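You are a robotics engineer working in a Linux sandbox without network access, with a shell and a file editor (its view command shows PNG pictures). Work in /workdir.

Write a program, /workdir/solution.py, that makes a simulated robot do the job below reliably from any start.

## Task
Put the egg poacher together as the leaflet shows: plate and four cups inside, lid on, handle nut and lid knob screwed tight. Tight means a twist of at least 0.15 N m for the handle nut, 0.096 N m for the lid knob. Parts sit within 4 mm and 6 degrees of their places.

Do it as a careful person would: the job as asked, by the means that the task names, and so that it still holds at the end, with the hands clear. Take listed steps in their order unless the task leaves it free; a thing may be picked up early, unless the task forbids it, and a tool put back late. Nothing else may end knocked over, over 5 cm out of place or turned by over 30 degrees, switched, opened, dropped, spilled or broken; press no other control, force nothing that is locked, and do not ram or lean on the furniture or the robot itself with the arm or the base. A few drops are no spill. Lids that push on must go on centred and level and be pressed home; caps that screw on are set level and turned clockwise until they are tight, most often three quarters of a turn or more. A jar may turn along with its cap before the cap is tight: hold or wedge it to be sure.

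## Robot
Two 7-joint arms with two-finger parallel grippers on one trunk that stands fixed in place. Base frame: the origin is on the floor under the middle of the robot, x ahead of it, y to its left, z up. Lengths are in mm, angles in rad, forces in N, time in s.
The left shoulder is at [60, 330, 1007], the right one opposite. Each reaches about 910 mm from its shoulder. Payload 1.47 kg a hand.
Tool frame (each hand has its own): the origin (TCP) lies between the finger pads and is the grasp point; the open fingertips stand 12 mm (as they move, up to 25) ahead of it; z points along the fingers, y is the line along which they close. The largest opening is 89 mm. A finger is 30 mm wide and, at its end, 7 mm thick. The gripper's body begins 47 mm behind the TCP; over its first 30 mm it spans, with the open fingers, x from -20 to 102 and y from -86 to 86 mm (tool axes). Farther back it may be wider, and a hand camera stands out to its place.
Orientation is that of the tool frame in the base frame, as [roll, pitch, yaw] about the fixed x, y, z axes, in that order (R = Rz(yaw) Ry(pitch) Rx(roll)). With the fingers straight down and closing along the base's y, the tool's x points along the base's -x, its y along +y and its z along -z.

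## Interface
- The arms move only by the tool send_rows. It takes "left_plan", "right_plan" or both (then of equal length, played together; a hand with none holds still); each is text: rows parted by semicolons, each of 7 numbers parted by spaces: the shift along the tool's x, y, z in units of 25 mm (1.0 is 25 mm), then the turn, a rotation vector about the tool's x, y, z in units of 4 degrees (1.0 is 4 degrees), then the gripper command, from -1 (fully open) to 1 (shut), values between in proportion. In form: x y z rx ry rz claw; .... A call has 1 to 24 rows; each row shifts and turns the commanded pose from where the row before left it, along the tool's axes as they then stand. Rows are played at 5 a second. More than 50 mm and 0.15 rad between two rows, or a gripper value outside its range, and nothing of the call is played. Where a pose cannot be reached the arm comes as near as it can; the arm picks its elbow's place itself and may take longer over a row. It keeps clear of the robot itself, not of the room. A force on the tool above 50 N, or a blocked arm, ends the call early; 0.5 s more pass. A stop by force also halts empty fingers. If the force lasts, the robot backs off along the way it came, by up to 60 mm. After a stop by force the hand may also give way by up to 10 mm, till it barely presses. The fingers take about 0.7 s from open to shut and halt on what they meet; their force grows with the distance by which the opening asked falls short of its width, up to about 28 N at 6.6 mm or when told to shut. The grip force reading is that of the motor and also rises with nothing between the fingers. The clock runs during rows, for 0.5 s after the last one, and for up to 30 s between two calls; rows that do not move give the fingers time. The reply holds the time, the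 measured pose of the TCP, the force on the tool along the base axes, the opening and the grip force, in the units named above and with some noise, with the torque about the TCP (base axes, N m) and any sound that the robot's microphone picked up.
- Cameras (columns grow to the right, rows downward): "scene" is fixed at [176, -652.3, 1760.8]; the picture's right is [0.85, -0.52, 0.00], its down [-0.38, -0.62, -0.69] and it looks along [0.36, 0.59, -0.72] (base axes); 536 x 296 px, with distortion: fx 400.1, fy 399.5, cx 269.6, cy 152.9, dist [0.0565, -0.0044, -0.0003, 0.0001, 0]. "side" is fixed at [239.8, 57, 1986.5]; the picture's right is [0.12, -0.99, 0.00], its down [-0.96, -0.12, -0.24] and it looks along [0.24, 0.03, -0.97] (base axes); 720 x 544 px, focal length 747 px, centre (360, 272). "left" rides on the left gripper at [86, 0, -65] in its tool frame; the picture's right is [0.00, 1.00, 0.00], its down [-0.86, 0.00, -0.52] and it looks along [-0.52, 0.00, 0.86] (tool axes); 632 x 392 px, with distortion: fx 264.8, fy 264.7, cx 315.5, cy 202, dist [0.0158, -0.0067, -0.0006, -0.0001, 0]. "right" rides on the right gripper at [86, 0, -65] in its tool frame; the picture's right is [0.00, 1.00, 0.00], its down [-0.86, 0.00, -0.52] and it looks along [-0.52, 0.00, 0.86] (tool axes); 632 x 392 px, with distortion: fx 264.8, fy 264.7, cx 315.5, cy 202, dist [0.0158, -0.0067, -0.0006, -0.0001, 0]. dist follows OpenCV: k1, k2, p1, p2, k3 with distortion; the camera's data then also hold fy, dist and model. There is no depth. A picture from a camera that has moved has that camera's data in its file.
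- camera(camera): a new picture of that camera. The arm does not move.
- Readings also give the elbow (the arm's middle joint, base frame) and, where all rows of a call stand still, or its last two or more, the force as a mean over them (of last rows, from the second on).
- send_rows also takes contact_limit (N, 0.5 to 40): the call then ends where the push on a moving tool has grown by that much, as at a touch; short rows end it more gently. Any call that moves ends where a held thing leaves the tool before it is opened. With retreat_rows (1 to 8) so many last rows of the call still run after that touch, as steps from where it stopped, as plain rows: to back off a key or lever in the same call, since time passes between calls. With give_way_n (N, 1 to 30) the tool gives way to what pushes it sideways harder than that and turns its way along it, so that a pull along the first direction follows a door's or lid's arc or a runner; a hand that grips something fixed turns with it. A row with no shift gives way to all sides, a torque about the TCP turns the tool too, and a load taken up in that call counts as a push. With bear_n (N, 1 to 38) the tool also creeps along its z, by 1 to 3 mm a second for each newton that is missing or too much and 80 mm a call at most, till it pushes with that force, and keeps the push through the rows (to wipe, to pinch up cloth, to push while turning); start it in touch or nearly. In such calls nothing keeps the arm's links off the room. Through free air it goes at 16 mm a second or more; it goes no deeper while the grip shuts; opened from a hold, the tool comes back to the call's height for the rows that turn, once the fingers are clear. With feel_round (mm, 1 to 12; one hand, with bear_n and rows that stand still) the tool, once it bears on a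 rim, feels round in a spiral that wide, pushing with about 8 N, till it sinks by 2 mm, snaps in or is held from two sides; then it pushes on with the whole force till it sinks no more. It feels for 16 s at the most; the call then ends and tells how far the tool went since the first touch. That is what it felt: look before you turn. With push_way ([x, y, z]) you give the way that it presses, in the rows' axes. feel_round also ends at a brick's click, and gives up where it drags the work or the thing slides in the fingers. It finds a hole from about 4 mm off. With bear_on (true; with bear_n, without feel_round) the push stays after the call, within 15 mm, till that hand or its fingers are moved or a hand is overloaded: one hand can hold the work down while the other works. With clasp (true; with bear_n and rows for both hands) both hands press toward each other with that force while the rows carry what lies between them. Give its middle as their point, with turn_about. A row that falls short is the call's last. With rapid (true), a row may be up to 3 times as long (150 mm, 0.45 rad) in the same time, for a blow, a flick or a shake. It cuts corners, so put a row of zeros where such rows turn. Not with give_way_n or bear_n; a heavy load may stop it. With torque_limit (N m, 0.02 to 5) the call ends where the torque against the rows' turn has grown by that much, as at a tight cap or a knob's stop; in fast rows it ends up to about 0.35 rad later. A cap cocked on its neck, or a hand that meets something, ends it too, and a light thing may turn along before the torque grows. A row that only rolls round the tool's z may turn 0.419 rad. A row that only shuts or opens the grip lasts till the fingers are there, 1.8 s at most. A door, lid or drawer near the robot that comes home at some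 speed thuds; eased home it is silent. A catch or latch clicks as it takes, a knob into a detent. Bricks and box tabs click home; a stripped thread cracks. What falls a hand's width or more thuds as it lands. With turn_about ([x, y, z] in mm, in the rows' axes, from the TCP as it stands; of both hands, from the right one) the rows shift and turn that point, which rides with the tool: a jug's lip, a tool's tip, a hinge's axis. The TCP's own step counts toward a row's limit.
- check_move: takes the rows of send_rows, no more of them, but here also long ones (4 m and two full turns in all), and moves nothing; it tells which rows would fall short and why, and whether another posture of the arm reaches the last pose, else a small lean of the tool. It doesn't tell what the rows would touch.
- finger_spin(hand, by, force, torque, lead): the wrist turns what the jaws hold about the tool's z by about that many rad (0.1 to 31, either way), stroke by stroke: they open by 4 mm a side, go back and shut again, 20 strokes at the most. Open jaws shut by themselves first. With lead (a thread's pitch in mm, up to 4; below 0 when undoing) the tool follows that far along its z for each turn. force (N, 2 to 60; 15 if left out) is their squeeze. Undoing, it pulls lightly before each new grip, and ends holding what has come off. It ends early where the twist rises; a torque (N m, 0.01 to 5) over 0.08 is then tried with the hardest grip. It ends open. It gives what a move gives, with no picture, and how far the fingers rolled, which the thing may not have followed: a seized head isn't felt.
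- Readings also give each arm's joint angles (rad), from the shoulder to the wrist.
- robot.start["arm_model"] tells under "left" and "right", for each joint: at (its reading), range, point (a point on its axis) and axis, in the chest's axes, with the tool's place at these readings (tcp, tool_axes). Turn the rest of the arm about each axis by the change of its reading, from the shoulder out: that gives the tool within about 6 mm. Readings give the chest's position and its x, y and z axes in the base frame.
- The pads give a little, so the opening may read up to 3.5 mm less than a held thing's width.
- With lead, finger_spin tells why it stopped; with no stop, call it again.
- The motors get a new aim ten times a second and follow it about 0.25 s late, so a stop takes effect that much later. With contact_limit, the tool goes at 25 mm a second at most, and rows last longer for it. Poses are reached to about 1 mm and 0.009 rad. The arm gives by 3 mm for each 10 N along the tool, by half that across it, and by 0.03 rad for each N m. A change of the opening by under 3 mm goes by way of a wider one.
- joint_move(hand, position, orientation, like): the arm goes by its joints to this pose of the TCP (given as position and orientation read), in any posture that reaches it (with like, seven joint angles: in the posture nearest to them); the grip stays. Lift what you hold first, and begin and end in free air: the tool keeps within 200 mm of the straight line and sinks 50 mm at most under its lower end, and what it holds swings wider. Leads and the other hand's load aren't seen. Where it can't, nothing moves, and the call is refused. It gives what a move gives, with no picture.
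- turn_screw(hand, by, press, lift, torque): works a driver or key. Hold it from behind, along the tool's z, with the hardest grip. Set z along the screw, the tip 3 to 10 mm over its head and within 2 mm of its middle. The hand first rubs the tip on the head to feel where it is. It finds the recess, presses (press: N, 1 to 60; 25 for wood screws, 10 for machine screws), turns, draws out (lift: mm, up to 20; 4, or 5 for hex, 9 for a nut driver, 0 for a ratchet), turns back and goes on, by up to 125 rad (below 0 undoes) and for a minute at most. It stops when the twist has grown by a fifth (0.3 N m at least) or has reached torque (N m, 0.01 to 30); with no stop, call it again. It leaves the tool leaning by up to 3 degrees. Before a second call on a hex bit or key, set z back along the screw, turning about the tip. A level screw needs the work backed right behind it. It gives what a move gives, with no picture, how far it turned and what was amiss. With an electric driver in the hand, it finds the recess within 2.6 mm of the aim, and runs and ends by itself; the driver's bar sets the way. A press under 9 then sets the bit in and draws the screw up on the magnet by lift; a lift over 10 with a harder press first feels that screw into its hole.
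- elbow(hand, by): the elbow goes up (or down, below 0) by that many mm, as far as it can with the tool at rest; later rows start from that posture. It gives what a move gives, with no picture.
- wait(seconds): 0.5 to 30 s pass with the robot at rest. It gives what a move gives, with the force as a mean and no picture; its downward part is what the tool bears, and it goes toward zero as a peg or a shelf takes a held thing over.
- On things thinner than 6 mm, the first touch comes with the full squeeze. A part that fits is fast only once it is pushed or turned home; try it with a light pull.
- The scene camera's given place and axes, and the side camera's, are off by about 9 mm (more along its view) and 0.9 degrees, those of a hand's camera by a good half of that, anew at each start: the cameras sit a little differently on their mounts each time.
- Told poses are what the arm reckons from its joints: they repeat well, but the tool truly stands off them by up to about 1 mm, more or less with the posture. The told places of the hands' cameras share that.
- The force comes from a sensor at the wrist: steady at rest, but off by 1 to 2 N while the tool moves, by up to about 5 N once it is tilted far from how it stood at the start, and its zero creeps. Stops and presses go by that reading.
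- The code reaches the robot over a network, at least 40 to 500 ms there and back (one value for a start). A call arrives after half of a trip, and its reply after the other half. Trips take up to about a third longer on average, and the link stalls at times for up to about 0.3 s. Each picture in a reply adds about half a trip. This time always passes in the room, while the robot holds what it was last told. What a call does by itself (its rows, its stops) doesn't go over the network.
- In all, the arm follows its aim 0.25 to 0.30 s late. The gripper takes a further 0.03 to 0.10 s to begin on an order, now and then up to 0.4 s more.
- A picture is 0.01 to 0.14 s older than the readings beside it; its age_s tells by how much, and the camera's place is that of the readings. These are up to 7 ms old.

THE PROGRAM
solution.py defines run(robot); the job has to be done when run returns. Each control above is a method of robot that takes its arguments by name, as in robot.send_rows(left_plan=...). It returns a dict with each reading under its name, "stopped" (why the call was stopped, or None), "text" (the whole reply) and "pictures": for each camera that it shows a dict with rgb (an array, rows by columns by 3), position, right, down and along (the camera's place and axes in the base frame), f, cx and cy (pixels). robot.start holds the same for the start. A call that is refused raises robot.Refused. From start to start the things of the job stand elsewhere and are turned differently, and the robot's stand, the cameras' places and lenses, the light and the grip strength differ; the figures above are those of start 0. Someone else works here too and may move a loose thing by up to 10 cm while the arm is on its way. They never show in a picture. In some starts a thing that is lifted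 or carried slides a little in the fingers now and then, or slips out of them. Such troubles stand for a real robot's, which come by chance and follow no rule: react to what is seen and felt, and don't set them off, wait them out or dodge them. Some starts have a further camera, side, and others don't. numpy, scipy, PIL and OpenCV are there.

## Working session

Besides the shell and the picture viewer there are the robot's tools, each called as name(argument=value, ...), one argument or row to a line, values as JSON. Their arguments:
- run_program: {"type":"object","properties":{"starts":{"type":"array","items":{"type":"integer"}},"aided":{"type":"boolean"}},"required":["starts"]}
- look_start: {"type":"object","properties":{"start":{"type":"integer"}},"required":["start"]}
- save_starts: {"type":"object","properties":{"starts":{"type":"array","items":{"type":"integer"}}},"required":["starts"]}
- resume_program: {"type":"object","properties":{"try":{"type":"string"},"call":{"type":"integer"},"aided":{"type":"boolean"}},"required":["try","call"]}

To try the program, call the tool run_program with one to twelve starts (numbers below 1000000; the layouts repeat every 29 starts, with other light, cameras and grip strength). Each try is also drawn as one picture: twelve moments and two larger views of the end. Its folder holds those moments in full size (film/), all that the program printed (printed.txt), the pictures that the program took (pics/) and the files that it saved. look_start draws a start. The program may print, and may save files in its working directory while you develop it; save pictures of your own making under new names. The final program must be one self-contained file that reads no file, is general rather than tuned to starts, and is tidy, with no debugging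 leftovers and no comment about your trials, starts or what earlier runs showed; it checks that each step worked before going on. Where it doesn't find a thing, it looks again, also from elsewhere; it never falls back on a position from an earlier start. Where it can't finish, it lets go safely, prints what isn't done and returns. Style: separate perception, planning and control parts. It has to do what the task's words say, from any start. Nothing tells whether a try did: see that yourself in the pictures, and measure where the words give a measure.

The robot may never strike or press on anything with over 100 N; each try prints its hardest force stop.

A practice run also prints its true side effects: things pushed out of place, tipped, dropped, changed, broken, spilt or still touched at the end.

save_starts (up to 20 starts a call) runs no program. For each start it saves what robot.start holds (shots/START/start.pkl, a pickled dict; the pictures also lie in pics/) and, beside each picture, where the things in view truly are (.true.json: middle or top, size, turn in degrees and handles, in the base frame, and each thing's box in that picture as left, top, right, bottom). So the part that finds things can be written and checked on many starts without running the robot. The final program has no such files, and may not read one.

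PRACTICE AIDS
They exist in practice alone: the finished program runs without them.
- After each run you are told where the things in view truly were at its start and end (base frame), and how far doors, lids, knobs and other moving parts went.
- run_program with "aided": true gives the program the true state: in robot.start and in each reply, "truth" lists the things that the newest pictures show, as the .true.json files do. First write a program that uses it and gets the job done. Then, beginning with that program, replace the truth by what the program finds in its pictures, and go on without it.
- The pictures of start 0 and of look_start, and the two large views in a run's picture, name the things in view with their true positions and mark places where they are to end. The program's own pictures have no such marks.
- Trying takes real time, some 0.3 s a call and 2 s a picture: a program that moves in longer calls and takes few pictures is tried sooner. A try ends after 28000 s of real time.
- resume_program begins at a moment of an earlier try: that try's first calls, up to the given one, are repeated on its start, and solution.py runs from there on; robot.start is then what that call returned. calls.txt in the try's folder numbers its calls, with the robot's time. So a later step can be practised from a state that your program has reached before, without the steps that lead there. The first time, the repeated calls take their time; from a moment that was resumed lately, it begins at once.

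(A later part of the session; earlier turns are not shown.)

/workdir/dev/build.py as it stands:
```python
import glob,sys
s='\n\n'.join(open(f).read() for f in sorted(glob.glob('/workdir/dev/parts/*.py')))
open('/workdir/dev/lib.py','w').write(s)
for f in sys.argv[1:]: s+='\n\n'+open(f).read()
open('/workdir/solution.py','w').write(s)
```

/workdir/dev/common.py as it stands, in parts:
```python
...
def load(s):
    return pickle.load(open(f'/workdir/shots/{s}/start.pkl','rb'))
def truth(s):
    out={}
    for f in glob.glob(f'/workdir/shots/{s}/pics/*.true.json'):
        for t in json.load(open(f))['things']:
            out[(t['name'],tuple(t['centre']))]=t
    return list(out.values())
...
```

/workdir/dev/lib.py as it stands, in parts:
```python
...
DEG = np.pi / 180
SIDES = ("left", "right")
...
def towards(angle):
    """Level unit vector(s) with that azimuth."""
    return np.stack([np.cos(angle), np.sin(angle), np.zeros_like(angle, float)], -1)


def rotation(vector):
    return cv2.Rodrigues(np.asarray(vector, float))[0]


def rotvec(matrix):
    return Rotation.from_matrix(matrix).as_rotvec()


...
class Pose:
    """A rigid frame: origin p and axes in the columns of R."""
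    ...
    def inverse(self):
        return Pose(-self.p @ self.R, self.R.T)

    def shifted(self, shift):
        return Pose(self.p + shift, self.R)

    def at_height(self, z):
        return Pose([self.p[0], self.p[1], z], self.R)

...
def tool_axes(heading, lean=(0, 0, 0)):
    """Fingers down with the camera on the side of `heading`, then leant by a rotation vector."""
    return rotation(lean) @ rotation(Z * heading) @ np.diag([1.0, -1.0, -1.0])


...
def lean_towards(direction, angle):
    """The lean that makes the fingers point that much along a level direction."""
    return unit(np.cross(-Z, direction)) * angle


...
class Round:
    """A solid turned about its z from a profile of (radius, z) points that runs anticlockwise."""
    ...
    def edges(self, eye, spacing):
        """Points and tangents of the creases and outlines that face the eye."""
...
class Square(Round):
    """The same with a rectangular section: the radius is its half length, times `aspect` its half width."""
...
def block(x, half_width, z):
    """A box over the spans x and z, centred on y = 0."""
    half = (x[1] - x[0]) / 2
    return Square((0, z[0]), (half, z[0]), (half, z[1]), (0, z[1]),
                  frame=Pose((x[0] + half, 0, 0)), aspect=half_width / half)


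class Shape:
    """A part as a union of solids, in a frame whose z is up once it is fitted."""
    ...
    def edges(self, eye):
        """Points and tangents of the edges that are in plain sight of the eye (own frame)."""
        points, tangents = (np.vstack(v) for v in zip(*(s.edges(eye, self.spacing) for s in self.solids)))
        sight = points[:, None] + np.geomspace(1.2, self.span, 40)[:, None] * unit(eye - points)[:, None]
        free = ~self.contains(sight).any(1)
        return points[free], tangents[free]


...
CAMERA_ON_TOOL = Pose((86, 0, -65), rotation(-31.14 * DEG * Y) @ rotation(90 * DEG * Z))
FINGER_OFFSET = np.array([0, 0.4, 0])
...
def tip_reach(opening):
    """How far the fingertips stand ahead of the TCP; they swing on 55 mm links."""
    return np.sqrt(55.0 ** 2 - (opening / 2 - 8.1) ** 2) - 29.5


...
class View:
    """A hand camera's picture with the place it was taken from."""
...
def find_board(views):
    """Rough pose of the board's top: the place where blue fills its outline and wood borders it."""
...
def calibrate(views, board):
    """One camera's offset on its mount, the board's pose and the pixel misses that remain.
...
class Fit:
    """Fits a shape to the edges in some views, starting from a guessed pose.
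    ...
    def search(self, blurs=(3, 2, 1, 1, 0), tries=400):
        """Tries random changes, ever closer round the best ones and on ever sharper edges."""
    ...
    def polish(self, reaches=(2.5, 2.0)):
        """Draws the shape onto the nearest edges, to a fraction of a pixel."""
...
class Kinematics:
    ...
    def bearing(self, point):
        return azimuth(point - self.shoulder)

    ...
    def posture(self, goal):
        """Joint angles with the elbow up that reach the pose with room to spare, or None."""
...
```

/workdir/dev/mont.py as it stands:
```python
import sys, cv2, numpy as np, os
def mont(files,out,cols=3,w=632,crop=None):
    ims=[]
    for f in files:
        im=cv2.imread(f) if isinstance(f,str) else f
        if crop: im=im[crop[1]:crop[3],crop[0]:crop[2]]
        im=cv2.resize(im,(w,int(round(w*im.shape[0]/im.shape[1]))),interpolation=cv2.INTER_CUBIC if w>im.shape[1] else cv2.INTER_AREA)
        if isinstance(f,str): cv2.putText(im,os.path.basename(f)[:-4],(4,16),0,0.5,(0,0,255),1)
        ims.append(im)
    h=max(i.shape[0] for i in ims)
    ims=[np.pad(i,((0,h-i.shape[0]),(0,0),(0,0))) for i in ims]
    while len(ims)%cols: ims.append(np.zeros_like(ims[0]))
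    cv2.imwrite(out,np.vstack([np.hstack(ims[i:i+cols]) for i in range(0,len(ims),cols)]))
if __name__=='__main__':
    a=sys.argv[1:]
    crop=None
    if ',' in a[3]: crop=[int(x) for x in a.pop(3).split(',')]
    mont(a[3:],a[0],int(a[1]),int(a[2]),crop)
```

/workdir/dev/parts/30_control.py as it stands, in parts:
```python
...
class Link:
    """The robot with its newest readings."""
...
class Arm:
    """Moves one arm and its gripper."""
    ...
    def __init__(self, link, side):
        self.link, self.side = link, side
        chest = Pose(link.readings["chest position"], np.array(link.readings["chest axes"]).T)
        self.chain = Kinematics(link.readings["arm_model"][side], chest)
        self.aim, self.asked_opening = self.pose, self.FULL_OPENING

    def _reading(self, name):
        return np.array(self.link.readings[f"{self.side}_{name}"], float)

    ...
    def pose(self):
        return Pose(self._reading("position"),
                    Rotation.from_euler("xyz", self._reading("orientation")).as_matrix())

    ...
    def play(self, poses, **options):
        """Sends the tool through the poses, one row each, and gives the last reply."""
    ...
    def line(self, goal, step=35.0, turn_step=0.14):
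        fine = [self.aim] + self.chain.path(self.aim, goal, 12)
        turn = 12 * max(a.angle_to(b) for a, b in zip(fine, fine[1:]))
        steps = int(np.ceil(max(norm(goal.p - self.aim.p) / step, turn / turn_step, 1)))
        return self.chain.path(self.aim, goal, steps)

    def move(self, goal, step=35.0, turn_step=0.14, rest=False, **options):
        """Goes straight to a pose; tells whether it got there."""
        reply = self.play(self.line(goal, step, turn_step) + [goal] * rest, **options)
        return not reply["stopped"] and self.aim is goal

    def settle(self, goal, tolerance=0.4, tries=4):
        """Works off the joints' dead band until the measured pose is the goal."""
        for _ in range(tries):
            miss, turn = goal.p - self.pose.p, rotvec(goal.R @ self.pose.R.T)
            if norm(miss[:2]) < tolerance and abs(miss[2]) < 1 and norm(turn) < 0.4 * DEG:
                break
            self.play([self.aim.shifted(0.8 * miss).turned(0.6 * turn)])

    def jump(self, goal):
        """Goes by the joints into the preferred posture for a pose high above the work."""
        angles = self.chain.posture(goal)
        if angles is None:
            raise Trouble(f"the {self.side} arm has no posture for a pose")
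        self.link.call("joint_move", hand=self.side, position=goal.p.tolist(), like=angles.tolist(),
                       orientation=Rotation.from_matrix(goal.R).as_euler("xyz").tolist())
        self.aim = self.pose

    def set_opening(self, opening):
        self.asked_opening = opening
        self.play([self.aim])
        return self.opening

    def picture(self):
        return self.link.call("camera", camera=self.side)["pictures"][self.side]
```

View /workdir/start0/pics/000_side.png

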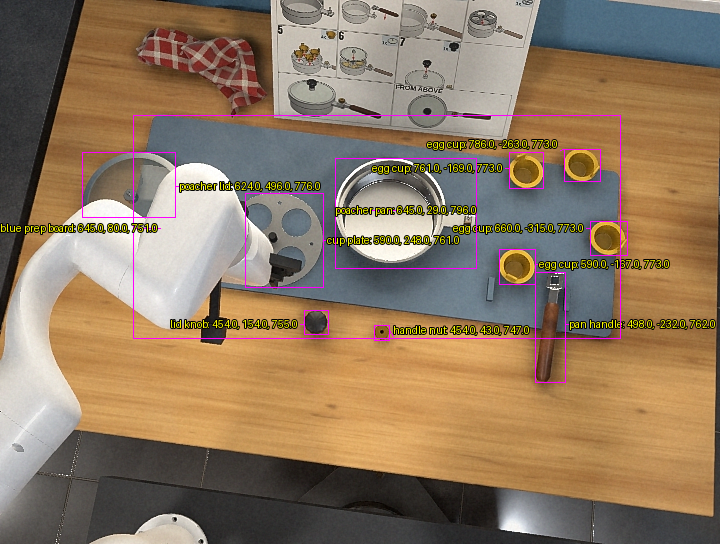

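View /workdir/runs/005_start3/film.png

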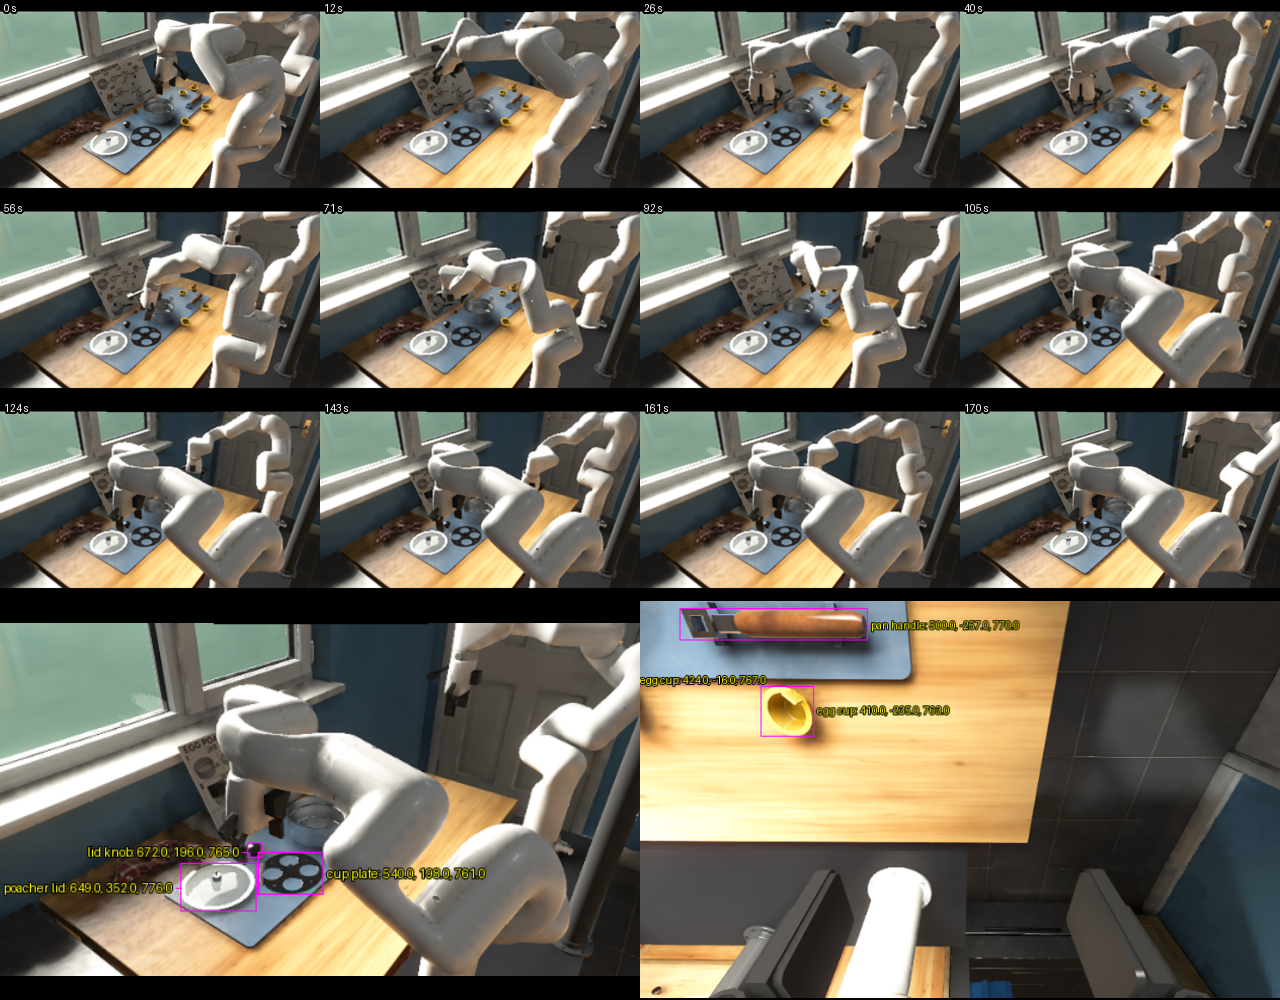

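```bash
cd /workdir/dev; cat >> parts/05_models.py <<'EOF'


STUD_DISTANCE, HOLE_DISTANCE = 128.0, 49.0
HOLE_ANGLES = (45 + 90 * np.arange(4)) * DEG

PAN = Shape("pan", 3,
            Round((0, 0), (83, 0), (83, 46), (89.5, 46), (89.5, 75), (86.2, 75), (86.2, 48.7), (80.2, 48.7),
                  (80.2, 4), (0, 4)),
            block((89, 141), 11.2, (58, 62)), block((122, 134), 6, (62, 74.6)),
            Round((0, 74.6), (3, 74.6), (3, 92), (0, 92), frame=Pose(STUD_DISTANCE * X)))
HANDLE = Shape("handle", 2,
               Square((7.75, -7.5), (12.8, -7.5), (12.8, 7.5), (6.15, 7.5), (6.15, -5.5)),
               block((12.8, 38), 7.8, (-4, 4.3)),
               Round((0, 38), (8.3, 38), (11.7, 46), (11.7, 160), (7.8, 168), (0, 168),
                     frame=Pose(R=rotation(90 * DEG * Y))))
NUT = Shape("nut", 1.5, Round((2.75, 0), (7.5, 0), (7.5, 5), (11.1, 6), (11.1, 15), (2.75, 15)))
PLATE = Shape("plate", 4, Round((0, 0), (85, 0), (85, 2), (6, 2), (6, 23), (0, 23)),
              *[Round((25.7, 1.99), (25.71, 2), (25.7, 2.01), frame=Pose(HOLE_DISTANCE * towards(angle)))
                for angle in HOLE_ANGLES])
CUP = Shape("cup", 2.5, Round((0, 0), (17.5, 0), (23.5, 27), (28.5, 27), (28.5, 29.5), (22, 29.5), (15.5, 2), (0, 2)),
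            block((26, 29.5), 8.5, (27, 46)))
LID = Shape("lid", 3, Round((0, 0), (83, 0), (83, 8), (89.3, 8), (89.3, 10.5), (79.5, 12), (79.5, 11), (10.2, 23.6),
                            (10.2, 40), (3, 40), (3, 52), (0, 52)))
KNOB = Shape("knob", 2, Round((0, 12), (3.2, 12), (3.2, 0), (11, 0), (11, 14), (18.7, 17), (18.7, 26), (10, 29.3),
                              (0, 30)))
EOF
python3 build.py; python3 -c "
from lib import *; from common import *
p,t=NUT.edges(np.array([150.,0,100]))
print(len(p)); print(p[abs(t[:,2])>.5])
for s in range(29):
    T=truth(s); b=[t for t in T if 'board' in t['name']][0]['centre']
    o=f'{s:2d} b={b[0]:.0f},{b[1]:.0f}'
    for n in ('pan handle','handle nut','cup plate','poacher lid','lid knob','egg cup'):
        o+=' |'+n.split()[1][:2]
        for t in T:
            if t['name']==n: o+=' %d,%d'%tuple(t['centre'][:2])+('y%d'%t['yaw'] if n=='pan handle' else '')+('t%d'%t['tilt'] if t['tilt'] else '')
    print(o)
"
```

```text
106
[[  0.82  11.07   6.75]
 [  0.82  11.07   8.25]
 [  0.82  11.07   9.75]
 [  0.82  11.07  11.25]
 [  0.82  11.07  12.75]
 [  0.82  11.07  14.25]
 [  0.82 -11.07   6.75]
 [  0.82 -11.07   8.25]
 [  0.82 -11.07   9.75]
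 [  0.82 -11.07  11.25]
 [  0.82 -11.07  12.75]
 [  0.82 -11.07  14.25]]
 0 b=645,80 |ha 498,-232y178t23 |nu 454,43 |pl 590,248 |li 624,496 |kn 454,154 |cu 761,-169 786,-263 590,-167 660,-315Traceback (most recent call last):
  File "<string>", line 6, in <module>
    T=truth(s); b=[t for t in T if 'board' in t['name']][0]['centre']
                  ~~~~~~~~~~~~~~~~~~~~~~~~~~~~~~~~~~~~~~^^^
IndexError: list index out of range
```

```bash
cd /workdir/dev; cat > layouts.py <<'EOF'
from lib import *; from common import *
for s in range(29):
    T=truth(s); b=[t for t in T if t['name']=='poacher pan'][0]['centre']
    o=f'{s:2d} pan={b[0]:.0f},{b[1]+26:.0f}'
    for n in ('pan handle','handle nut','cup plate','poacher lid','lid knob','egg cup'):
        o+=' |'+n.split()[1][:2]
        for t in T:
            if t['name']==n: o+=' %d,%d'%tuple(t['centre'][:2])+('y%d'%t['yaw'] if n=='pan handle' else '')+('t%d'%t['tilt'] if t['tilt'] else '')
    print(o)
EOF
python3 layouts.py
```

```text
 0 pan=645,55 |ha 498,-232y178t23 |nu 454,43 |pl 590,248 |li 624,496 |kn 454,154 |cu 761,-169 786,-263 590,-167 660,-315
 1 pan=695,105 |ha 475,-188y132t155 |nu 500,96 |pl 640,298 |li 749,452 |kn 613,507 |cu 803,-70 829,-161 706,-117 720,-197
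 2 pan=595,55 |ha 500,-207y-90 |nu 425,-122t58 |pl 540,248 |li 646,467 |kn 418,480 |cu 613,-302 734,-215 422,-203 410,-50t69
 3 pan=595,5 |ha 500,-257y-90 |nu 727,62 |pl 540,198 |li 649,352 |kn 672,196 |cu 424,-16t18 595,-416 614,-296 410,-235
 4 pan=595,5 |ha 460,-271y-12 |nu 436,-200t58 |pl 405,215t5 |li 642,396 |kn 473,385 |cu 402,-95 664,-322 651,-233 627,-421Traceback (most recent call last):
  File "/workdir/dev/layouts.py", line 3, in <module>
    T=truth(s); b=[t for t in T if t['name']=='poacher pan'][0]['centre']
                  ~~~~~~~~~~~~~~~~~~~~~~~~~~~~~~~~~~~~~~~~~~^^^
IndexError: list index out of range
```

```bash
cd /workdir/dev; sed -i "s/b=\[t for t in T if t\['name'\]=='poacher pan'\]\[0\]\['centre'\]/b=([np.array(t['centre'])-[0,51*('board' in t['name']),0] for t in T if t['name'] in('poacher pan','blue prep board')]+[[0,0]])[0]/" layouts.py; python3 layouts.py | tail -24
```

```text
 5 pan=0,26 |ha 545,-364y-113t25 |nu 661,-456t58 |pl 590,148 |li 699,302 |kn 453,258 |cu 753,-220 459,-166 643,-338 848,-311
 6 pan=595,-95 |ha 409,-325y103t17 |nu 424,38 |pl 540,98 |li 649,252 |kn 518,326 |cu 703,-270 683,-428 419,-162 565,-519
 7 pan=595,5 |ha 461,-269y59 |nu 417,81 |pl 540,198 |li 649,352 |kn 429,324 |cu 781,-236 618,-199 449,-59 646,-296
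 8 pan=645,-45 |ha 541,-357y-89t22 |nu 822,-276 |pl 590,148 |li 683,363 |kn 715,131 |cu 817,-362t18 450,-299 663,-343 705,-431
 9 pan=595,55 |ha 647,-262y-4 |nu 463,-248 |pl 540,248 |li 649,402 |kn 463,445 |cu 724,-149 423,-85 531,-189 650,-364
10 pan=595,-95 |ha 405,-206y-77t17 |nu 419,-362 |pl 540,98 |li 626,358t6 |kn 458,221 |cu 703,-270 511,-367 615,-518 499,-462
11 pan=645,-45 |ha 453,-239y-70 |nu 778,-364 |pl 534,187 |li 506,384t4 |kn 466,6 |cu 835,-295 743,-238 655,-290 628,-404
12 pan=645,-95 |ha 550,-357y-90 |nu 506,-53 |pl 465,301t5 |li 699,252 |kn 781,67 |cu 753,-270 452,-334 634,-334 753,-378
13 pan=0,26 |ha 500,-297y94t163 |nu 519,-41 |pl 640,198 |li 727,406 |kn 559,438 |cu 657,-354 902,-256 705,-240 769,-409t20
14 pan=0,26 |ha 536,-256y-154t20 |nu 552,-97 |pl 640,248 |li 587,516t4 |kn 507,370 |cu 764,-151 867,-255t18 673,-185 721,-361
15 pan=595,5 |ha 423,-295y-111t2 |nu 402,120 |pl 540,198 |li 649,352 |kn 397,363 |cu 785,-298 650,-270 424,-111 678,-405t24
16 pan=595,-95 |ha 403,-315y-24t6 |nu 687,-340 |pl 402,101t5 |li 643,303 |kn 628,58 |cu 597,-296 728,-410 403,-146 622,-519
17 pan=595,-45 |ha 474,-395y16 |nu 537,-314 |pl 540,148 |li 649,302 |kn 399,270 |cu 721,-238 766,-321 458,-243 670,-421
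18 pan=695,5 |ha 516,-344y85t17 |nu 554,-205 |pl 640,198 |li 749,352 |kn 576,526t180 |cu 715,-240 703,-420 497,-62 895,-281
19 pan=595,55 |ha 399,-188y-105t90 |nu 405,214 |pl 540,248 |li 594,499 |kn 455,482 |cu 518,-202 775,-242 638,-215 521,-314
20 pan=645,5 |ha 597,-322y-119 |nu 779,-158 |pl 456,206t5 |li 699,352 |kn 502,359 |cu 816,-234 758,-366 457,-1t69 460,-87
21 pan=595,-95 |ha 386,-333y102t163 |nu 504,-337 |pl 540,98 |li 629,343 |kn 410,246 |cu 513,-459 722,-380 625,-400 616,-512
22 pan=595,5 |ha 411,-302y99t90 |nu 430,-28 |pl 403,237t5 |li 627,266 |kn 473,376 |cu 703,-170 787,-262 578,-205 579,-424
23 pan=595,5 |ha 457,-253y-163 |nu 772,-216 |pl 540,198 |li 644,413 |kn 666,213 |cu 703,-170 792,-290 531,-363 698,-360
24 pan=645,55 |ha 550,-208y-90 |nu 461,149 |pl 590,248 |li 699,402 |kn 458,430 |cu 749,224 854,-209 637,-286 761,-312
25 pan=595,105 |ha 402,-10y-111t27 |nu 540,-279 |pl 395,243t4 |li 428,542t4 |kn 523,344 |cu 800,-184 557,-132 423,-216t18 709,-266
26 pan=645,-145 |ha 486,-315y-179t23 |nu 742,-472 |pl 590,48 |li 699,202 |kn 591,318t65 |cu 461,-227 830,-452 651,-343 466,-439
27 pan=595,5 |ha 490,-243y53t20 |nu 510,-377 |pl 414,247t5 |li 649,352 |kn 669,208 |cu 798,-272 707,-196 414,-75 631,-340
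28 pan=595,5 |ha 410,-10y-90 |nu 458,-22 |pl 413,286t5 |li 649,352 |kn 501,521t180 |cu 584,-425 483,-243 416,-154 716,-308
```

```bash
cd /workdir/dev; python3 - <<'EOF'
s=open('parts/30_control.py').read()
s=s.replace('''        self.aim, self.asked_opening = self.pose, self.FULL_OPENING
''','''        self.offset, self.mount = np.zeros(3), np.zeros(6)
        self.aim, self.asked_opening = self.pose, self.FULL_OPENING
''')
s=s.replace('''        return Pose(self._reading("position"),
''','''        return Pose(self._reading("position") + self.offset,
''')
s=s.replace("position=goal.p.tolist(), like","position=(goal.p - self.offset).tolist(), like")
s=s.replace('''    def picture(self):
        return self.link.call("camera", camera=self.side)["pictures"][self.side]
''','''    def view(self):
        """Takes a picture, and ties the arm's readings to the frame its camera's place is told in."""
        view = View(self.link.call("camera", camera=self.side)["pictures"][self.side], self.opening, self.mount)
        correction = (view.tool.p - self.pose.p) * (0.4 if self.offset.any() else 1)
        self.offset, self.aim = self.offset + correction, self.aim.shifted(correction)
        return view
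''')
open('parts/30_control.py','w').write(s)
EOF
cat > exp/util.py <<'EOF'
import pickle
np.set_printoptions(suppress=True,precision=2,linewidth=200)
CAM=CAMERA_ON_TOOL
def campose(arm,pt,d,twist,pitch):
    pt=np.array(pt,float); h=arm.chain.bearing(pt)+twist*DEG
    R=tool_axes(h,lean_towards(towards(h),pitch*DEG))
    return Pose(pt-R@CAM.z*d-R@CAM.p,R)
SHOTS=[]; NCALL=[0]
LOG=open('log.txt','w')
def log(*a): print(*a,file=LOG,flush=True)
_call=Link.call
def call(self,control,**kw):
    r=_call(self,control,**kw); NCALL[0]+=1
    if control=='camera': self.last=r['pictures'][kw['camera']]
    elif control!='check_move' and (r['stopped'] or control=='finger_spin' or 'bear_n' in kw): log('   ',NCALL[0],control,{k:v for k,v in kw.items() if 'plan' not in k},'->',r['stopped'],'|',' / '.join(l for l in r['text'].split('\n') if not l.startswith(('left_','right_','chest','truth')))[:600])
    return r
Link.call=call
def shot(arm,tag):
    v=arm.view(); p=dict(arm.link.last); p.update(opening=arm.opening,side=arm.side,tag=tag,mount=arm.mount); SHOTS.append(p); return v
def dump(extra=None):
    pickle.dump({'shots':SHOTS,'extra':extra},open('shots.pkl','wb'))
def st(a,tag=''): log(NCALL[0],tag,'p',a.pose.p,'aim',a.aim.p,'rot',rotvec(a.pose.R@a.aim.R.T)/DEG,'F',a.force,'T',a.torque,'op',a.opening,a._reading('grip_force'))
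def ps(p): return f'{p.p} yaw {p.yaw/DEG:.1f} z {p.z[:2]/DEG}'
NAMES={'pan':'poacher pan','handle':'pan handle','nut':'handle nut','plate':'cup plate','cup':'egg cup','lid':'poacher lid','knob':'lid knob'}
SG={'left':1,'right':-1}
def home(a): 
    a.move(a.aim.at_height(max(a.aim.p[2],980))); a.move(Pose([400,SG[a.side]*450,1050],tool_axes(0)))
def begin(robot):
    link=Link(robot); A={s:Arm(link,s) for s in SIDES}; T=robot.start['truth']; V=[]
    for s,a in A.items(): a.move(a.aim.at_height(1130))
    for s,a in A.items():
        R=tool_axes(0,lean_towards(X,31*DEG))
        a.jump(Pose(np.array([610,SG[s]*290,1220])-R@CAM.p,R)); a.play([a.aim])
        V.append(shot(a,'survey')); T=T+link.readings['truth']
    T=list({(t['name'],tuple(t['centre'])):t for t in T}.values())
    board=find_board(V)
    for s,a in A.items():
        p=np.array([board.p[0]-50,board.p[1]+SG[s]*300,1000]); V=[]
        for tw in (-130,-45,45,130):
            a.move(Pose(p,tool_axes(a.chain.bearing(p)+tw*DEG)),rest=True); V.append(shot(a,'cal'))
        a.mount,a.board,m=calibrate(V,board); log(s,a.mount,ps(a.board),np.median(abs(m)),a.offset)
        home(a)
    return link,A,T
def guess(T,shape,k=0):
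    t=[t for t in T if t['name']==NAMES[shape.name]][k]; R=rotation(Z*t['yaw']*DEG)
    return Pose(np.array(t['centre'])-R@shape.middle,R)
def look(a,shape,g,at=None,d=185,spread=(3,3,1,1,1,4),n=2):
    c=g@(shape.middle if at is None else np.array(at,float)); V=[]
    for tw,pi in ((-70,15),(70,15),(0,25),(-35,30),(35,30),(0,45)):
        P=campose(a,c,d,tw,pi)
        if c[0]>a.board.p[0]+100 and abs(c[1]-a.board.p[1])<300 and pi<20: continue
        if a.chain.posture(P) is None or len(V)>=n: continue
        P.p[2]=max(P.p[2],875); a.move(P,rest=True); V.append(shot(a,shape.name))
    f=Fit(V,shape,g,np.array(spread,float)).search().polish(); log('look',shape.name,ps(f.pose),'score %.2f'%f.score,'d',f.pose.p-g.p)
    return f.pose
def tr(a,*shapes):
    for t in a.link.readings['truth']:
        if t['name'] in [NAMES[s.name] for s in shapes]: log('  truth',t['name'],t['centre'],t['yaw'],t['tilt'],t['foot_top_z'])
def grasp_at(tip,width,heading=0): return Pose(np.array(tip,float),tool_axes(heading))@Pose(-FINGER_OFFSET-Z*tip_reach(width))
def pick(a,P,width,gap=14,squeeze=0):
    a.asked_opening=width+gap
    a.move(P.at_height(max(a.aim.p[2],900))); a.move(P.shifted(25*Z)); a.move(P,step=8); st(a,'at'); a.settle(P); st(a,'settled'); a.set_opening(squeeze); st(a,'shut')
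    a.move(a.aim.shifted(20*Z),step=8); a.move(a.aim.at_height(920),rest=True); st(a,'lifted')
def inhand(a,shape,G):
    v=shot(a,'held '+shape.name); g=v.tool@G.inverse()
    f=Fit([v],shape,g,np.array([2,.3,.7,.3,3,.3]),v.tool@Pose(20*Z)).search().polish(); H=v.tool.inverse()@f.pose
    log('inhand',shape.name,f.change[:3],f.change[3:]/DEG,'score %.2f'%f.score); tr(a,shape); return H.inverse()
def save(name,link,A,**kw):
    pickle.dump(dict(start={k:v for k,v in link.readings.items() if k!='pictures'},arms={s:(a.offset,a.mount,a.aim.p,a.aim.R,a.asked_opening,a.board.p,a.board.R) for s,a in A.items()},n=NCALL[0],kw={k:(('P',v.p,v.R) if isinstance(v,Pose) else v) for k,v in kw.items()}),open(name+'.pkl','wb')); log('SAVED',name,NCALL[0])
def restore(robot,path):
    d=pickle.load(open(path,'rb')); link=Link(robot); link.readings={**d['start'],**robot.start}; A={s:Arm(link,s) for s in SIDES}; NCALL[0]=d['n']
    for s,a in A.items():
        a.offset,a.mount,p,R,a.asked_opening,bp,bR=d['arms'][s]; a.aim=Pose(p,R); a.board=Pose(bp,bR)
    return link,A,{k:(Pose(*v[1:]) if isinstance(v,tuple) and v[0]=='P' else v) for k,v in d['kw'].items()}
EOF
cat > exp/e2.py <<'EOF'
def run(robot):
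    link,A,T=begin(robot); a=A['right']
    pan=look(a,PAN,guess(T,PAN),at=(90,0,70),d=200,spread=(3,3,1,0,0,2),n=3)
    h=look(a,HANDLE,guess(T,HANDLE),at=(40,0,0),d=190)
    save('s1',link,A,T=T,pan=pan,h=h)
    G=grasp_at((0,0,-6),25.6,np.pi)
    pick(a,h@G,25.6); G2=inhand(a,HANDLE,G)
    goal=pan@Pose((128,0,69.5))@G; log('goal',goal.p)
    a.move(goal.shifted(60*Z)); a.move(goal.shifted(45*Z)); a.settle(goal.shifted(45*Z)); st(a,'above'); inhand(a,HANDLE,G)
    a.move(goal.shifted(17*Z),step=8,contact_limit=5); a.settle(goal.shifted(17*Z)); st(a,'over boss'); shot(a,'x')
    a.play([a.aim]); save('s2',link,A,T=T,pan=pan,h=h,goal=goal)
    for dz in (13,10,6,2,0,-2,-4):
        ok=a.move(a.aim.at_height(goal.p[2]+dz),step=2,contact_limit=8); st(a,dz)
        if not ok: break
    shot(a,'x'); tr(a,HANDLE,PAN)
    a.play([a.aim]*6,bear_n=12); st(a,'bear'); shot(a,'x'); tr(a,HANDLE,PAN)
    a.set_opening(45); st(a,'open'); a.move(a.aim.shifted(60*Z),step=15,rest=True); shot(a,'x'); tr(a,HANDLE,PAN)
    h=look(a,HANDLE,pan@Pose((128,0,69.5)),at=(20,0,0),d=190)
    a.play([a.aim]); save('s3',link,A,T=T,pan=pan,h=h)
    dump()
EOF
python3 build.py exp/util.py exp/e2.py
```

```text
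(no output)
```

run_program(
  starts=[3],
  aided=true,
)

```text
start 3: the program ran to its end; ended at 109 s after 70 calls; force stops 0; side effects: none; picture: runs/006_start3/film.png
truly, at the start (base frame, mm): pan handle middle [500.0, -257.0, 770.0], turned -90.0 degrees; cup plate middle [540.0, 198.0, 761.0], turned -90.0 degrees; egg cup middle [424.0, -16.0, 767.0], turned 91.0 degrees; egg cup middle [595.0, -416.0, 763.0], turned -169.0 degrees; egg cup middle [614.0, -296.0, 773.0], turned 56.0 degrees; egg cup middle [410.0, -235.0, 763.0], turned -133.0 degrees; poacher lid middle [649.0, 352.0, 776.0], turned -90.0 degrees; handle nut middle [727.0, 62.0, 757.0], turned 109.0 degrees; lid knob middle [672.0, 196.0, 765.0], turned -99.0 degrees; poacher pan middle [595.0, -21.0, 796.0], turned -90.0 degrees; blue prep board middle [595.0, 30.0, 751.0], turned -90.0 degrees
truly, at the end (base frame, mm): pan handle middle [596.0, -200.0, 815.0], turned -90.0 degrees; cup plate middle [540.0, 198.0, 761.0], turned -90.0 degrees; egg cup middle [424.0, -16.0, 767.0], turned 91.0 degrees; egg cup middle [595.0, -416.0, 763.0], turned -169.0 degrees; egg cup middle [614.0, -296.0, 773.0], turned 56.0 degrees; egg cup middle [410.0, -235.0, 763.0], turned -133.0 degrees; poacher lid middle [649.0, 352.0, 776.0], turned -90.0 degrees; handle nut middle [727.0, 62.0, 757.0], turned 109.0 degrees; lid knob middle [672.0, 196.0, 765.0], turned -99.0 degrees; poacher pan middle [595.0, -21.0, 796.0], turned -90.0 degrees; blue prep board middle [595.0, 30.0, 751.0], turned -90.0 degrees; poacher leaflet middle [877.0, -8.0, 873.0], turned -90.0 degrees
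```

```bash
cd /workdir; cat runs/006_start3/log.txt; ls runs/006_start3/pics | grep png | tail -9; python3 dev/mont.py /tmp/m.png 3 632 $(ls runs/006_start3/pics/*.png | tail -8 | sed -n '2,4p;6,8p')
```

```text
left [-0.34  1.44  6.04 -0.   -0.01 -0.01] [595.19  30.86 748.75] yaw -0.0 z [-0.11  0.03] 0.12632692324628164 [ 0.54  1.45 -0.12]
right [ 1.5  -2.2   4.12 -0.01 -0.01  0.  ] [595.14  29.42 748.24] yaw -0.0 z [-0.11  0.02] 0.10635415217197682 [-0.32 -0.36  0.15]
look pan [595.24   4.26 750.4 ] yaw -90.1 z [ 0. -0.] score 0.47 d [ 0.24 -0.49  0.4 ]
look handle [ 499.53 -180.66  769.48] yaw -89.9 z [-0.15  0.11] score 0.42 d [-0.47 -1.26 -0.52]
SAVED s1 38
41 at p [ 500.21 -181.42  789.8 ] aim [ 499.08 -180.62  788.77] rot [-0.   -0.23  0.18] F [0.1 0.  0. ] T [-0.01  0.01  0.  ] op 40.0 0.0
45 settled p [ 499.61 -180.62  788.7 ] aim [ 498.74 -179.83  788.05] rot [-0.11 -0.3   0.11] F [0.3 0.1 0. ] T [-0.01  0.04  0.01] op 40.0 0.0
46 shut p [ 499.31 -180.52  788.6 ] aim [ 498.74 -179.83  788.05] rot [-0.11 -0.3   0.11] F [ 0.1 -0.3  0.5] T [ 0.07  0.04 -0.01] op 26.0 27.0
48 lifted p [ 499.11 -180.12  920.6 ] aim [ 498.74 -179.83  920.  ] rot [ 0.   -0.3   0.11] F [ 0.2  0.1 -1.3] T [0.08 0.03 0.  ] op 26.0 26.2
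inhand handle [-0.61  0.06 -0.33] [ 0.02 -0.51 -0.02] score 0.41
  truth pan handle [500.0, -257.0, 902.0] -90.0 0 [889.0, 914.0]
goal [ 594.73 -123.74  839.2 ]
52 above p [ 594.7  -123.9   883.24] aim [ 594.67 -123.77  882.96] rot [ 0.04 -0.22  0.23] F [ 0.3 -0.1 -1.2] T [0.11 0.04 0.  ] op 26.0 26.5
inhand handle [-0.75  0.2  -0.27] [ 0.02 -0.61 -0.03] score 0.44
  truth pan handle [595.0, -201.0, 865.0] -90.0 0 [852.0, 877.0]
56 over boss p [ 594.38 -123.57  856.11] aim [ 594.8  -123.93  855.14] rot [-0.37 -0.1   0.16] F [ 0.2  0.1 -1.1] T [0.09 0.03 0.  ] op 26.0 27.5
SAVED s2 58
59 13 p [ 594.62 -123.48  853.07] aim [ 594.84 -123.94  852.2 ] rot [-0.37 -0.1   0.16] F [ 0.3  0.1 -1.1] T [ 0.07  0.05 -0.01] op 26.0 27.1
  truth pan handle [595.0, -200.0, 835.0] -90.0 0 [823.0, 847.0]
  truth poacher pan [595.0, -21.0, 796.0] -90.0 0 [750.0, 842.0]
    61 send_rows {'bear_n': 12} -> None | time: 94.8 / right joints allow a turn about the tool's z of: [4.887, -2.443]
61 bear p [ 595.75 -123.4   838.13] aim [ 595.75 -123.4   838.13] rot [0. 0. 0.] F [-3.3 -2.7 11.8] T [0.04 0.22 0.07] op 26.0 27.0
  truth pan handle [596.0, -200.0, 820.0] -90.0 0 [807.0, 832.0]
  truth poacher pan [595.0, -21.0, 796.0] -90.0 0 [750.0, 842.0]
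63 open p [ 595.72 -123.17  838.45] aim [ 595.72 -123.27  838.25] rot [ 0.11  0.11 -0.11] F [ 0.3 -0.1  0. ] T [0.01 0.04 0.  ] op 44.4 0.0
  truth pan handle [596.0, -200.0, 815.0] -90.0 5 [795.0, 834.0]
  truth poacher pan [595.0, -21.0, 796.0] -90.0 0 [750.0, 842.0]
look handle [ 595.73 -124.26  819.06] yaw -90.1 z [0.04 0.29] score 0.27 d [ 0.61 -0.52 -0.84]
SAVED s3 70
048_right.png
062_right.png
066_right.png
071_right.png
074_right.png
077_right.png
080_right.png
083_right.png
085_right.png
```

View /tmp/m.png

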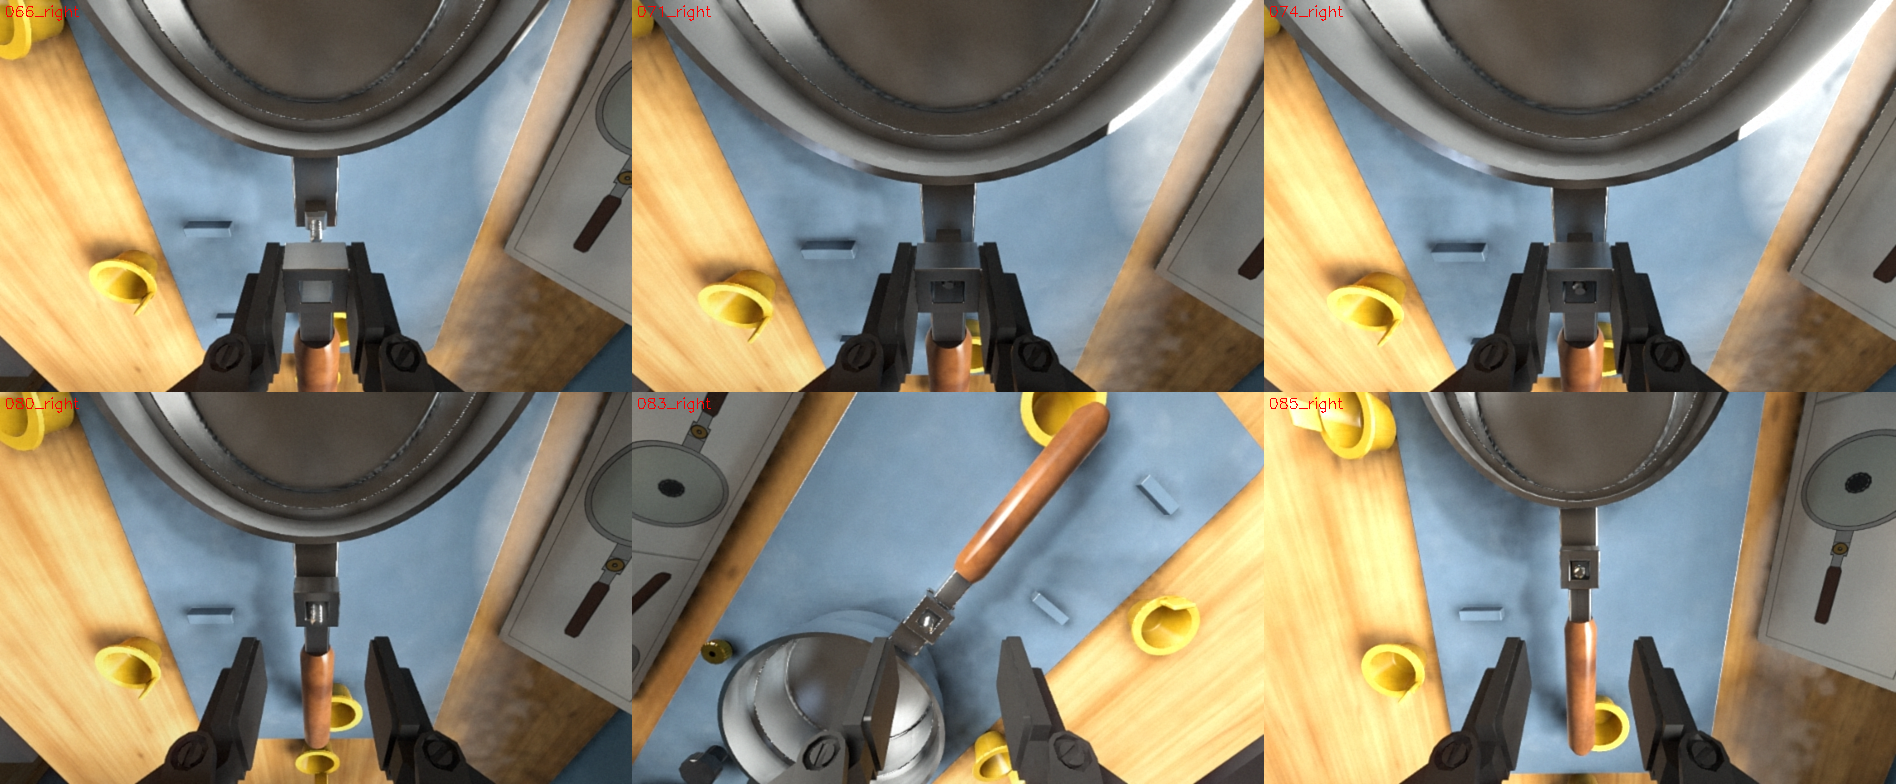

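```bash
cd /workdir/dev; sed -i 's/return self.chain.path(self.aim, goal, steps)$/return self.chain.path(self.aim, goal, steps)[:-1] + [goal]/' parts/30_control.py; tail -5 ../runs/006_start3/calls.txt | cut -c1-150
cat > exp/e3.py <<'EOF'
def run(robot):
    link,A,K=restore(robot,'/workdir/runs/006_start3/s3.pkl'); T=K['T']; home(A['right']); a=A['left']
    pan=look(a,PAN,K['pan'],at=(90,0,70),d=200,spread=(3,3,1,0,0,2),n=3)
    a.move(a.aim.at_height(930))
    n=look(a,NUT,guess(T,NUT),d=190,spread=(3,3,1,0,0,0))
    P=grasp_at(n.p+6.5*Z,22.2,-80*DEG); G=Pose(n.p).inverse()@P
    pick(a,P,22.2); G2=inhand(a,NUT,G)
    top=pan@np.array([128,0,92.]); goal=grasp_at(top+6.5*Z,22.2,a.chain.bearing(top)+90*DEG); log('goal',goal.p)
    a.move(goal.shifted(60*Z)); a.move(goal.shifted(15*Z)); a.settle(goal.shifted(15*Z)); st(a,'above'); inhand(a,NUT,G)
    a.move(a.aim.shifted(-10*Z),step=4); a.settle(goal.shifted(5*Z)); st(a,'over'); shot(a,'x')
    a.play([a.aim]); save('s4',link,A,T=T,pan=pan,goal=goal)
    a.play([a.aim]*6,bear_n=5); st(a,'bear'); shot(a,'x'); tr(a,HANDLE,PAN,NUT)
    for k in range(3):
        r=link.call('finger_spin',hand=a.side,by=12.0,lead=1.0,torque=0.25); a.aim=a.pose; a.asked_opening=a.opening; st(a,'spin'); shot(a,'x'); tr(a,HANDLE,PAN,NUT)
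    a.move(a.aim.shifted(60*Z),step=15,rest=True); shot(a,'x'); tr(a,HANDLE,PAN,NUT)
    a.play([a.aim]); save('s5',link,A,T=T,pan=pan)
    dump()
EOF
python3 build.py exp/util.py exp/e3.py
```

```text
66 103.2 s send_rows
67 103.3 s camera
68 107.8 s send_rows
69 108.0 s camera
70 109.0 s send_rows
```

resume_program(
  try="006_start3",
  call=70,
  aided=true,
)

```text
start 3: the program ran to its end; ended at 165 s after 45 calls; force stops 1, the hardest at 50 N; side effects: none; picture: runs/007_start3/film.png
truly, at the start (base frame, mm): pan handle middle [500.0, -257.0, 770.0], turned -90.0 degrees; cup plate middle [540.0, 198.0, 761.0], turned -90.0 degrees; egg cup middle [424.0, -16.0, 767.0], turned 91.0 degrees; egg cup middle [595.0, -416.0, 763.0], turned -169.0 degrees; egg cup middle [614.0, -296.0, 773.0], turned 56.0 degrees; egg cup middle [410.0, -235.0, 763.0], turned -133.0 degrees; poacher lid middle [649.0, 352.0, 776.0], turned -90.0 degrees; handle nut middle [727.0, 62.0, 757.0], turned 109.0 degrees; lid knob middle [672.0, 196.0, 765.0], turned -99.0 degrees; poacher pan middle [595.0, -21.0, 796.0], turned -90.0 degrees; blue prep board middle [595.0, 30.0, 751.0], turned -90.0 degrees
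truly, at the end (base frame, mm): pan handle middle [578.0, -196.0, 812.0], turned -94.0 degrees; cup plate middle [540.0, 198.0, 761.0], turned -90.0 degrees; egg cup middle [424.0, -16.0, 767.0], turned 90.0 degrees; egg cup middle [595.0, -416.0, 763.0], turned -169.0 degrees; egg cup middle [613.0, -295.0, 773.0], turned 56.0 degrees; egg cup middle [410.0, -235.0, 763.0], turned -133.0 degrees; poacher lid middle [649.0, 352.0, 776.0], turned -90.0 degrees; handle nut middle [698.0, -19.0, 757.0], turned 116.0 degrees; lid knob middle [672.0, 196.0, 765.0], turned -99.0 degrees; poacher pan middle [590.0, -18.0, 796.0], turned -94.0 degrees; blue prep board middle [595.0, 30.0, 751.0], turned -90.0 degrees; poacher leaflet middle [877.0, -8.0, 873.0], turned -90.0 degrees
```

```bash
cd /workdir; d=$(ls -d runs/* | tail -1); echo $d; cat $d/log.txt; python3 dev/mont.py /tmp/m.png 3 632 $(ls $d/pics/*.png | tail -8 | sed -n '1,5p;8p')
```

```text
runs/007_start3
look pan [594.92   6.18 750.41] yaw -89.5 z [ 0. -0.] score 0.46 d [-0.32  1.92  0.01]
look nut [727.21  63.67 749.57] yaw 109.0 z [0. 0.] score 0.63 d [0.16 1.83 0.07]
86 at p [731.81  64.55 786.97] aim [731.81  64.55 786.97] rot [0. 0. 0.] F [1.3 0.8 8.4] T [-0.14  0.54 -0.01] op 36.1 0.9
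90 settled p [728.01  64.25 785.97] aim [728.01  64.25 785.97] rot [0. 0. 0.] F [10.1  1.5 22.2] T [-0.44  1.63 -0.02] op 35.6 0.1
    91 send_rows {} -> stopped in row 1 (left hand): the force on the tool passed its limit at 50 N (the readings are from after the stop); the commanded pose is now the measured one | time: 139.7 / left joints allow a turn about the tool's z of: [2.094, -4.189] / stops so far: 1, the hardest at 50 N / stopped in row 1 (left hand): the force on the tool passed its limit at 50 N (the readings are from after the stop); the commanded pose is now the measured one
91 shut p [724.91  62.05 779.87] aim [724.91  62.05 779.87] rot [0. 0. 0.] F [-0.5 -0.2  0.6] T [ 0.03 -0.06  0.  ] op 0.0 0.1
93 lifted p [724.11  62.75 864.07] aim [724.11  62.75 864.07] rot [0. 0. 0.] F [ 0.3  0.  -0.4] T [0.   0.04 0.  ] op 0.0 0.1
inhand nut [0. 0. 0.] [0. 0. 0.] score 0.00
  truth handle nut [698.0, -19.0, 757.0] 116.0 0 [750.0, 765.0]
goal [ 595.68 -121.56  874.32]
100 above p [ 596.16 -122.41  889.26] aim [ 596.81 -122.52  888.39] rot [-0.07  0.13 -0.2 ] F [-0.1 -0.1 -0.2] T [ 0.03 -0.03  0.  ] op 0.0 0.0
inhand nut [0. 0. 0.] [0. 0. 0.] score 0.00
  truth handle nut [698.0, -19.0, 757.0] 116.0 0 [750.0, 765.0]
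102 over p [ 595.85 -121.83  879.01] aim [ 596.8  -122.34  878.14] rot [-0.07  0.13 -0.2 ] F [-0.5 -0.3 -0.2] T [ 0.04 -0.07  0.01] op 0.0 0.0
SAVED s4 104
    105 send_rows {'bear_n': 5} -> None | time: 155.5 / left joints allow a turn about the tool's z of: [4.712, -1.745] / stops so far: 1, the hardest at 50 N
105 bear p [ 596.12 -121.44  863.09] aim [ 596.12 -121.44  863.09] rot [0. 0. 0.] F [0.  0.1 0. ] T [-0.02 -0.01  0.01] op 0.0 0.0
  truth pan handle [578.0, -196.0, 812.0] -94.0 7 [789.0, 835.0]
  truth handle nut [698.0, -19.0, 757.0] 116.0 0 [750.0, 765.0]
  truth poacher pan [590.0, -18.0, 796.0] -94.0 0 [750.0, 842.0]
    107 finger_spin {'hand': 'left', 'by': 12.0, 'lead': 1.0, 'torque': 0.25} -> the jaws are shut, and hold nothing | time: 157.9 / stops so far: 1, the hardest at 50 N / fingers rolled: 0.0 / strokes: 0 / stopped: the jaws are shut, and hold nothing
107 spin p [ 596.39 -121.25  863.44] aim [ 596.39 -121.25  863.44] rot [0. 0. 0.] F [ 0.  -0.1 -0.2] T [0.02 0.01 0.  ] op 0.0 0.1
  truth pan handle [578.0, -196.0, 812.0] -94.0 7 [789.0, 835.0]
  truth handle nut [698.0, -19.0, 757.0] 116.0 0 [750.0, 765.0]
  truth poacher pan [590.0, -18.0, 796.0] -94.0 0 [750.0, 842.0]
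    109 finger_spin {'hand': 'left', 'by': 12.0, 'lead': 1.0, 'torque': 0.25} -> the jaws are shut, and hold nothing | time: 160.3 / stops so far: 1, the hardest at 50 N / fingers rolled: 0.0 / strokes: 0 / stopped: the jaws are shut, and hold nothing
109 spin p [ 596.4 -121.2  863.4] aim [ 596.4 -121.2  863.4] rot [0. 0. 0.] F [-0.2 -0.1 -0.3] T [ 0.01 -0.03  0.  ] op 0.0 0.1
  truth pan handle [578.0, -196.0, 812.0] -94.0 7 [789.0, 835.0]
  truth handle nut [698.0, -19.0, 757.0] 116.0 0 [750.0, 765.0]
  truth poacher pan [590.0, -18.0, 796.0] -94.0 0 [750.0, 842.0]
    111 finger_spin {'hand': 'left', 'by': 12.0, 'lead': 1.0, 'torque': 0.25} -> the jaws are shut, and hold nothing | time: 162.6 / stops so far: 1, the hardest at 50 N / fingers rolled: 0.0 / strokes: 0 / stopped: the jaws are shut, and hold nothing
111 spin p [ 596.41 -121.17  863.37] aim [ 596.41 -121.17  863.37] rot [0. 0. 0.] F [-0.1  0.  -0.4] T [ 0.   -0.02  0.  ] op 0.0 0.1
  truth pan handle [578.0, -196.0, 812.0] -94.0 7 [789.0, 835.0]
  truth handle nut [698.0, -19.0, 757.0] 116.0 0 [750.0, 765.0]
  truth poacher pan [590.0, -18.0, 796.0] -94.0 0 [750.0, 842.0]
  truth pan handle [578.0, -196.0, 812.0] -94.0 7 [789.0, 835.0]
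  truth handle nut [698.0, -19.0, 757.0] 116.0 0 [750.0, 765.0]
  truth poacher pan [590.0, -18.0, 796.0] -94.0 0 [750.0, 842.0]
SAVED s5 115
```

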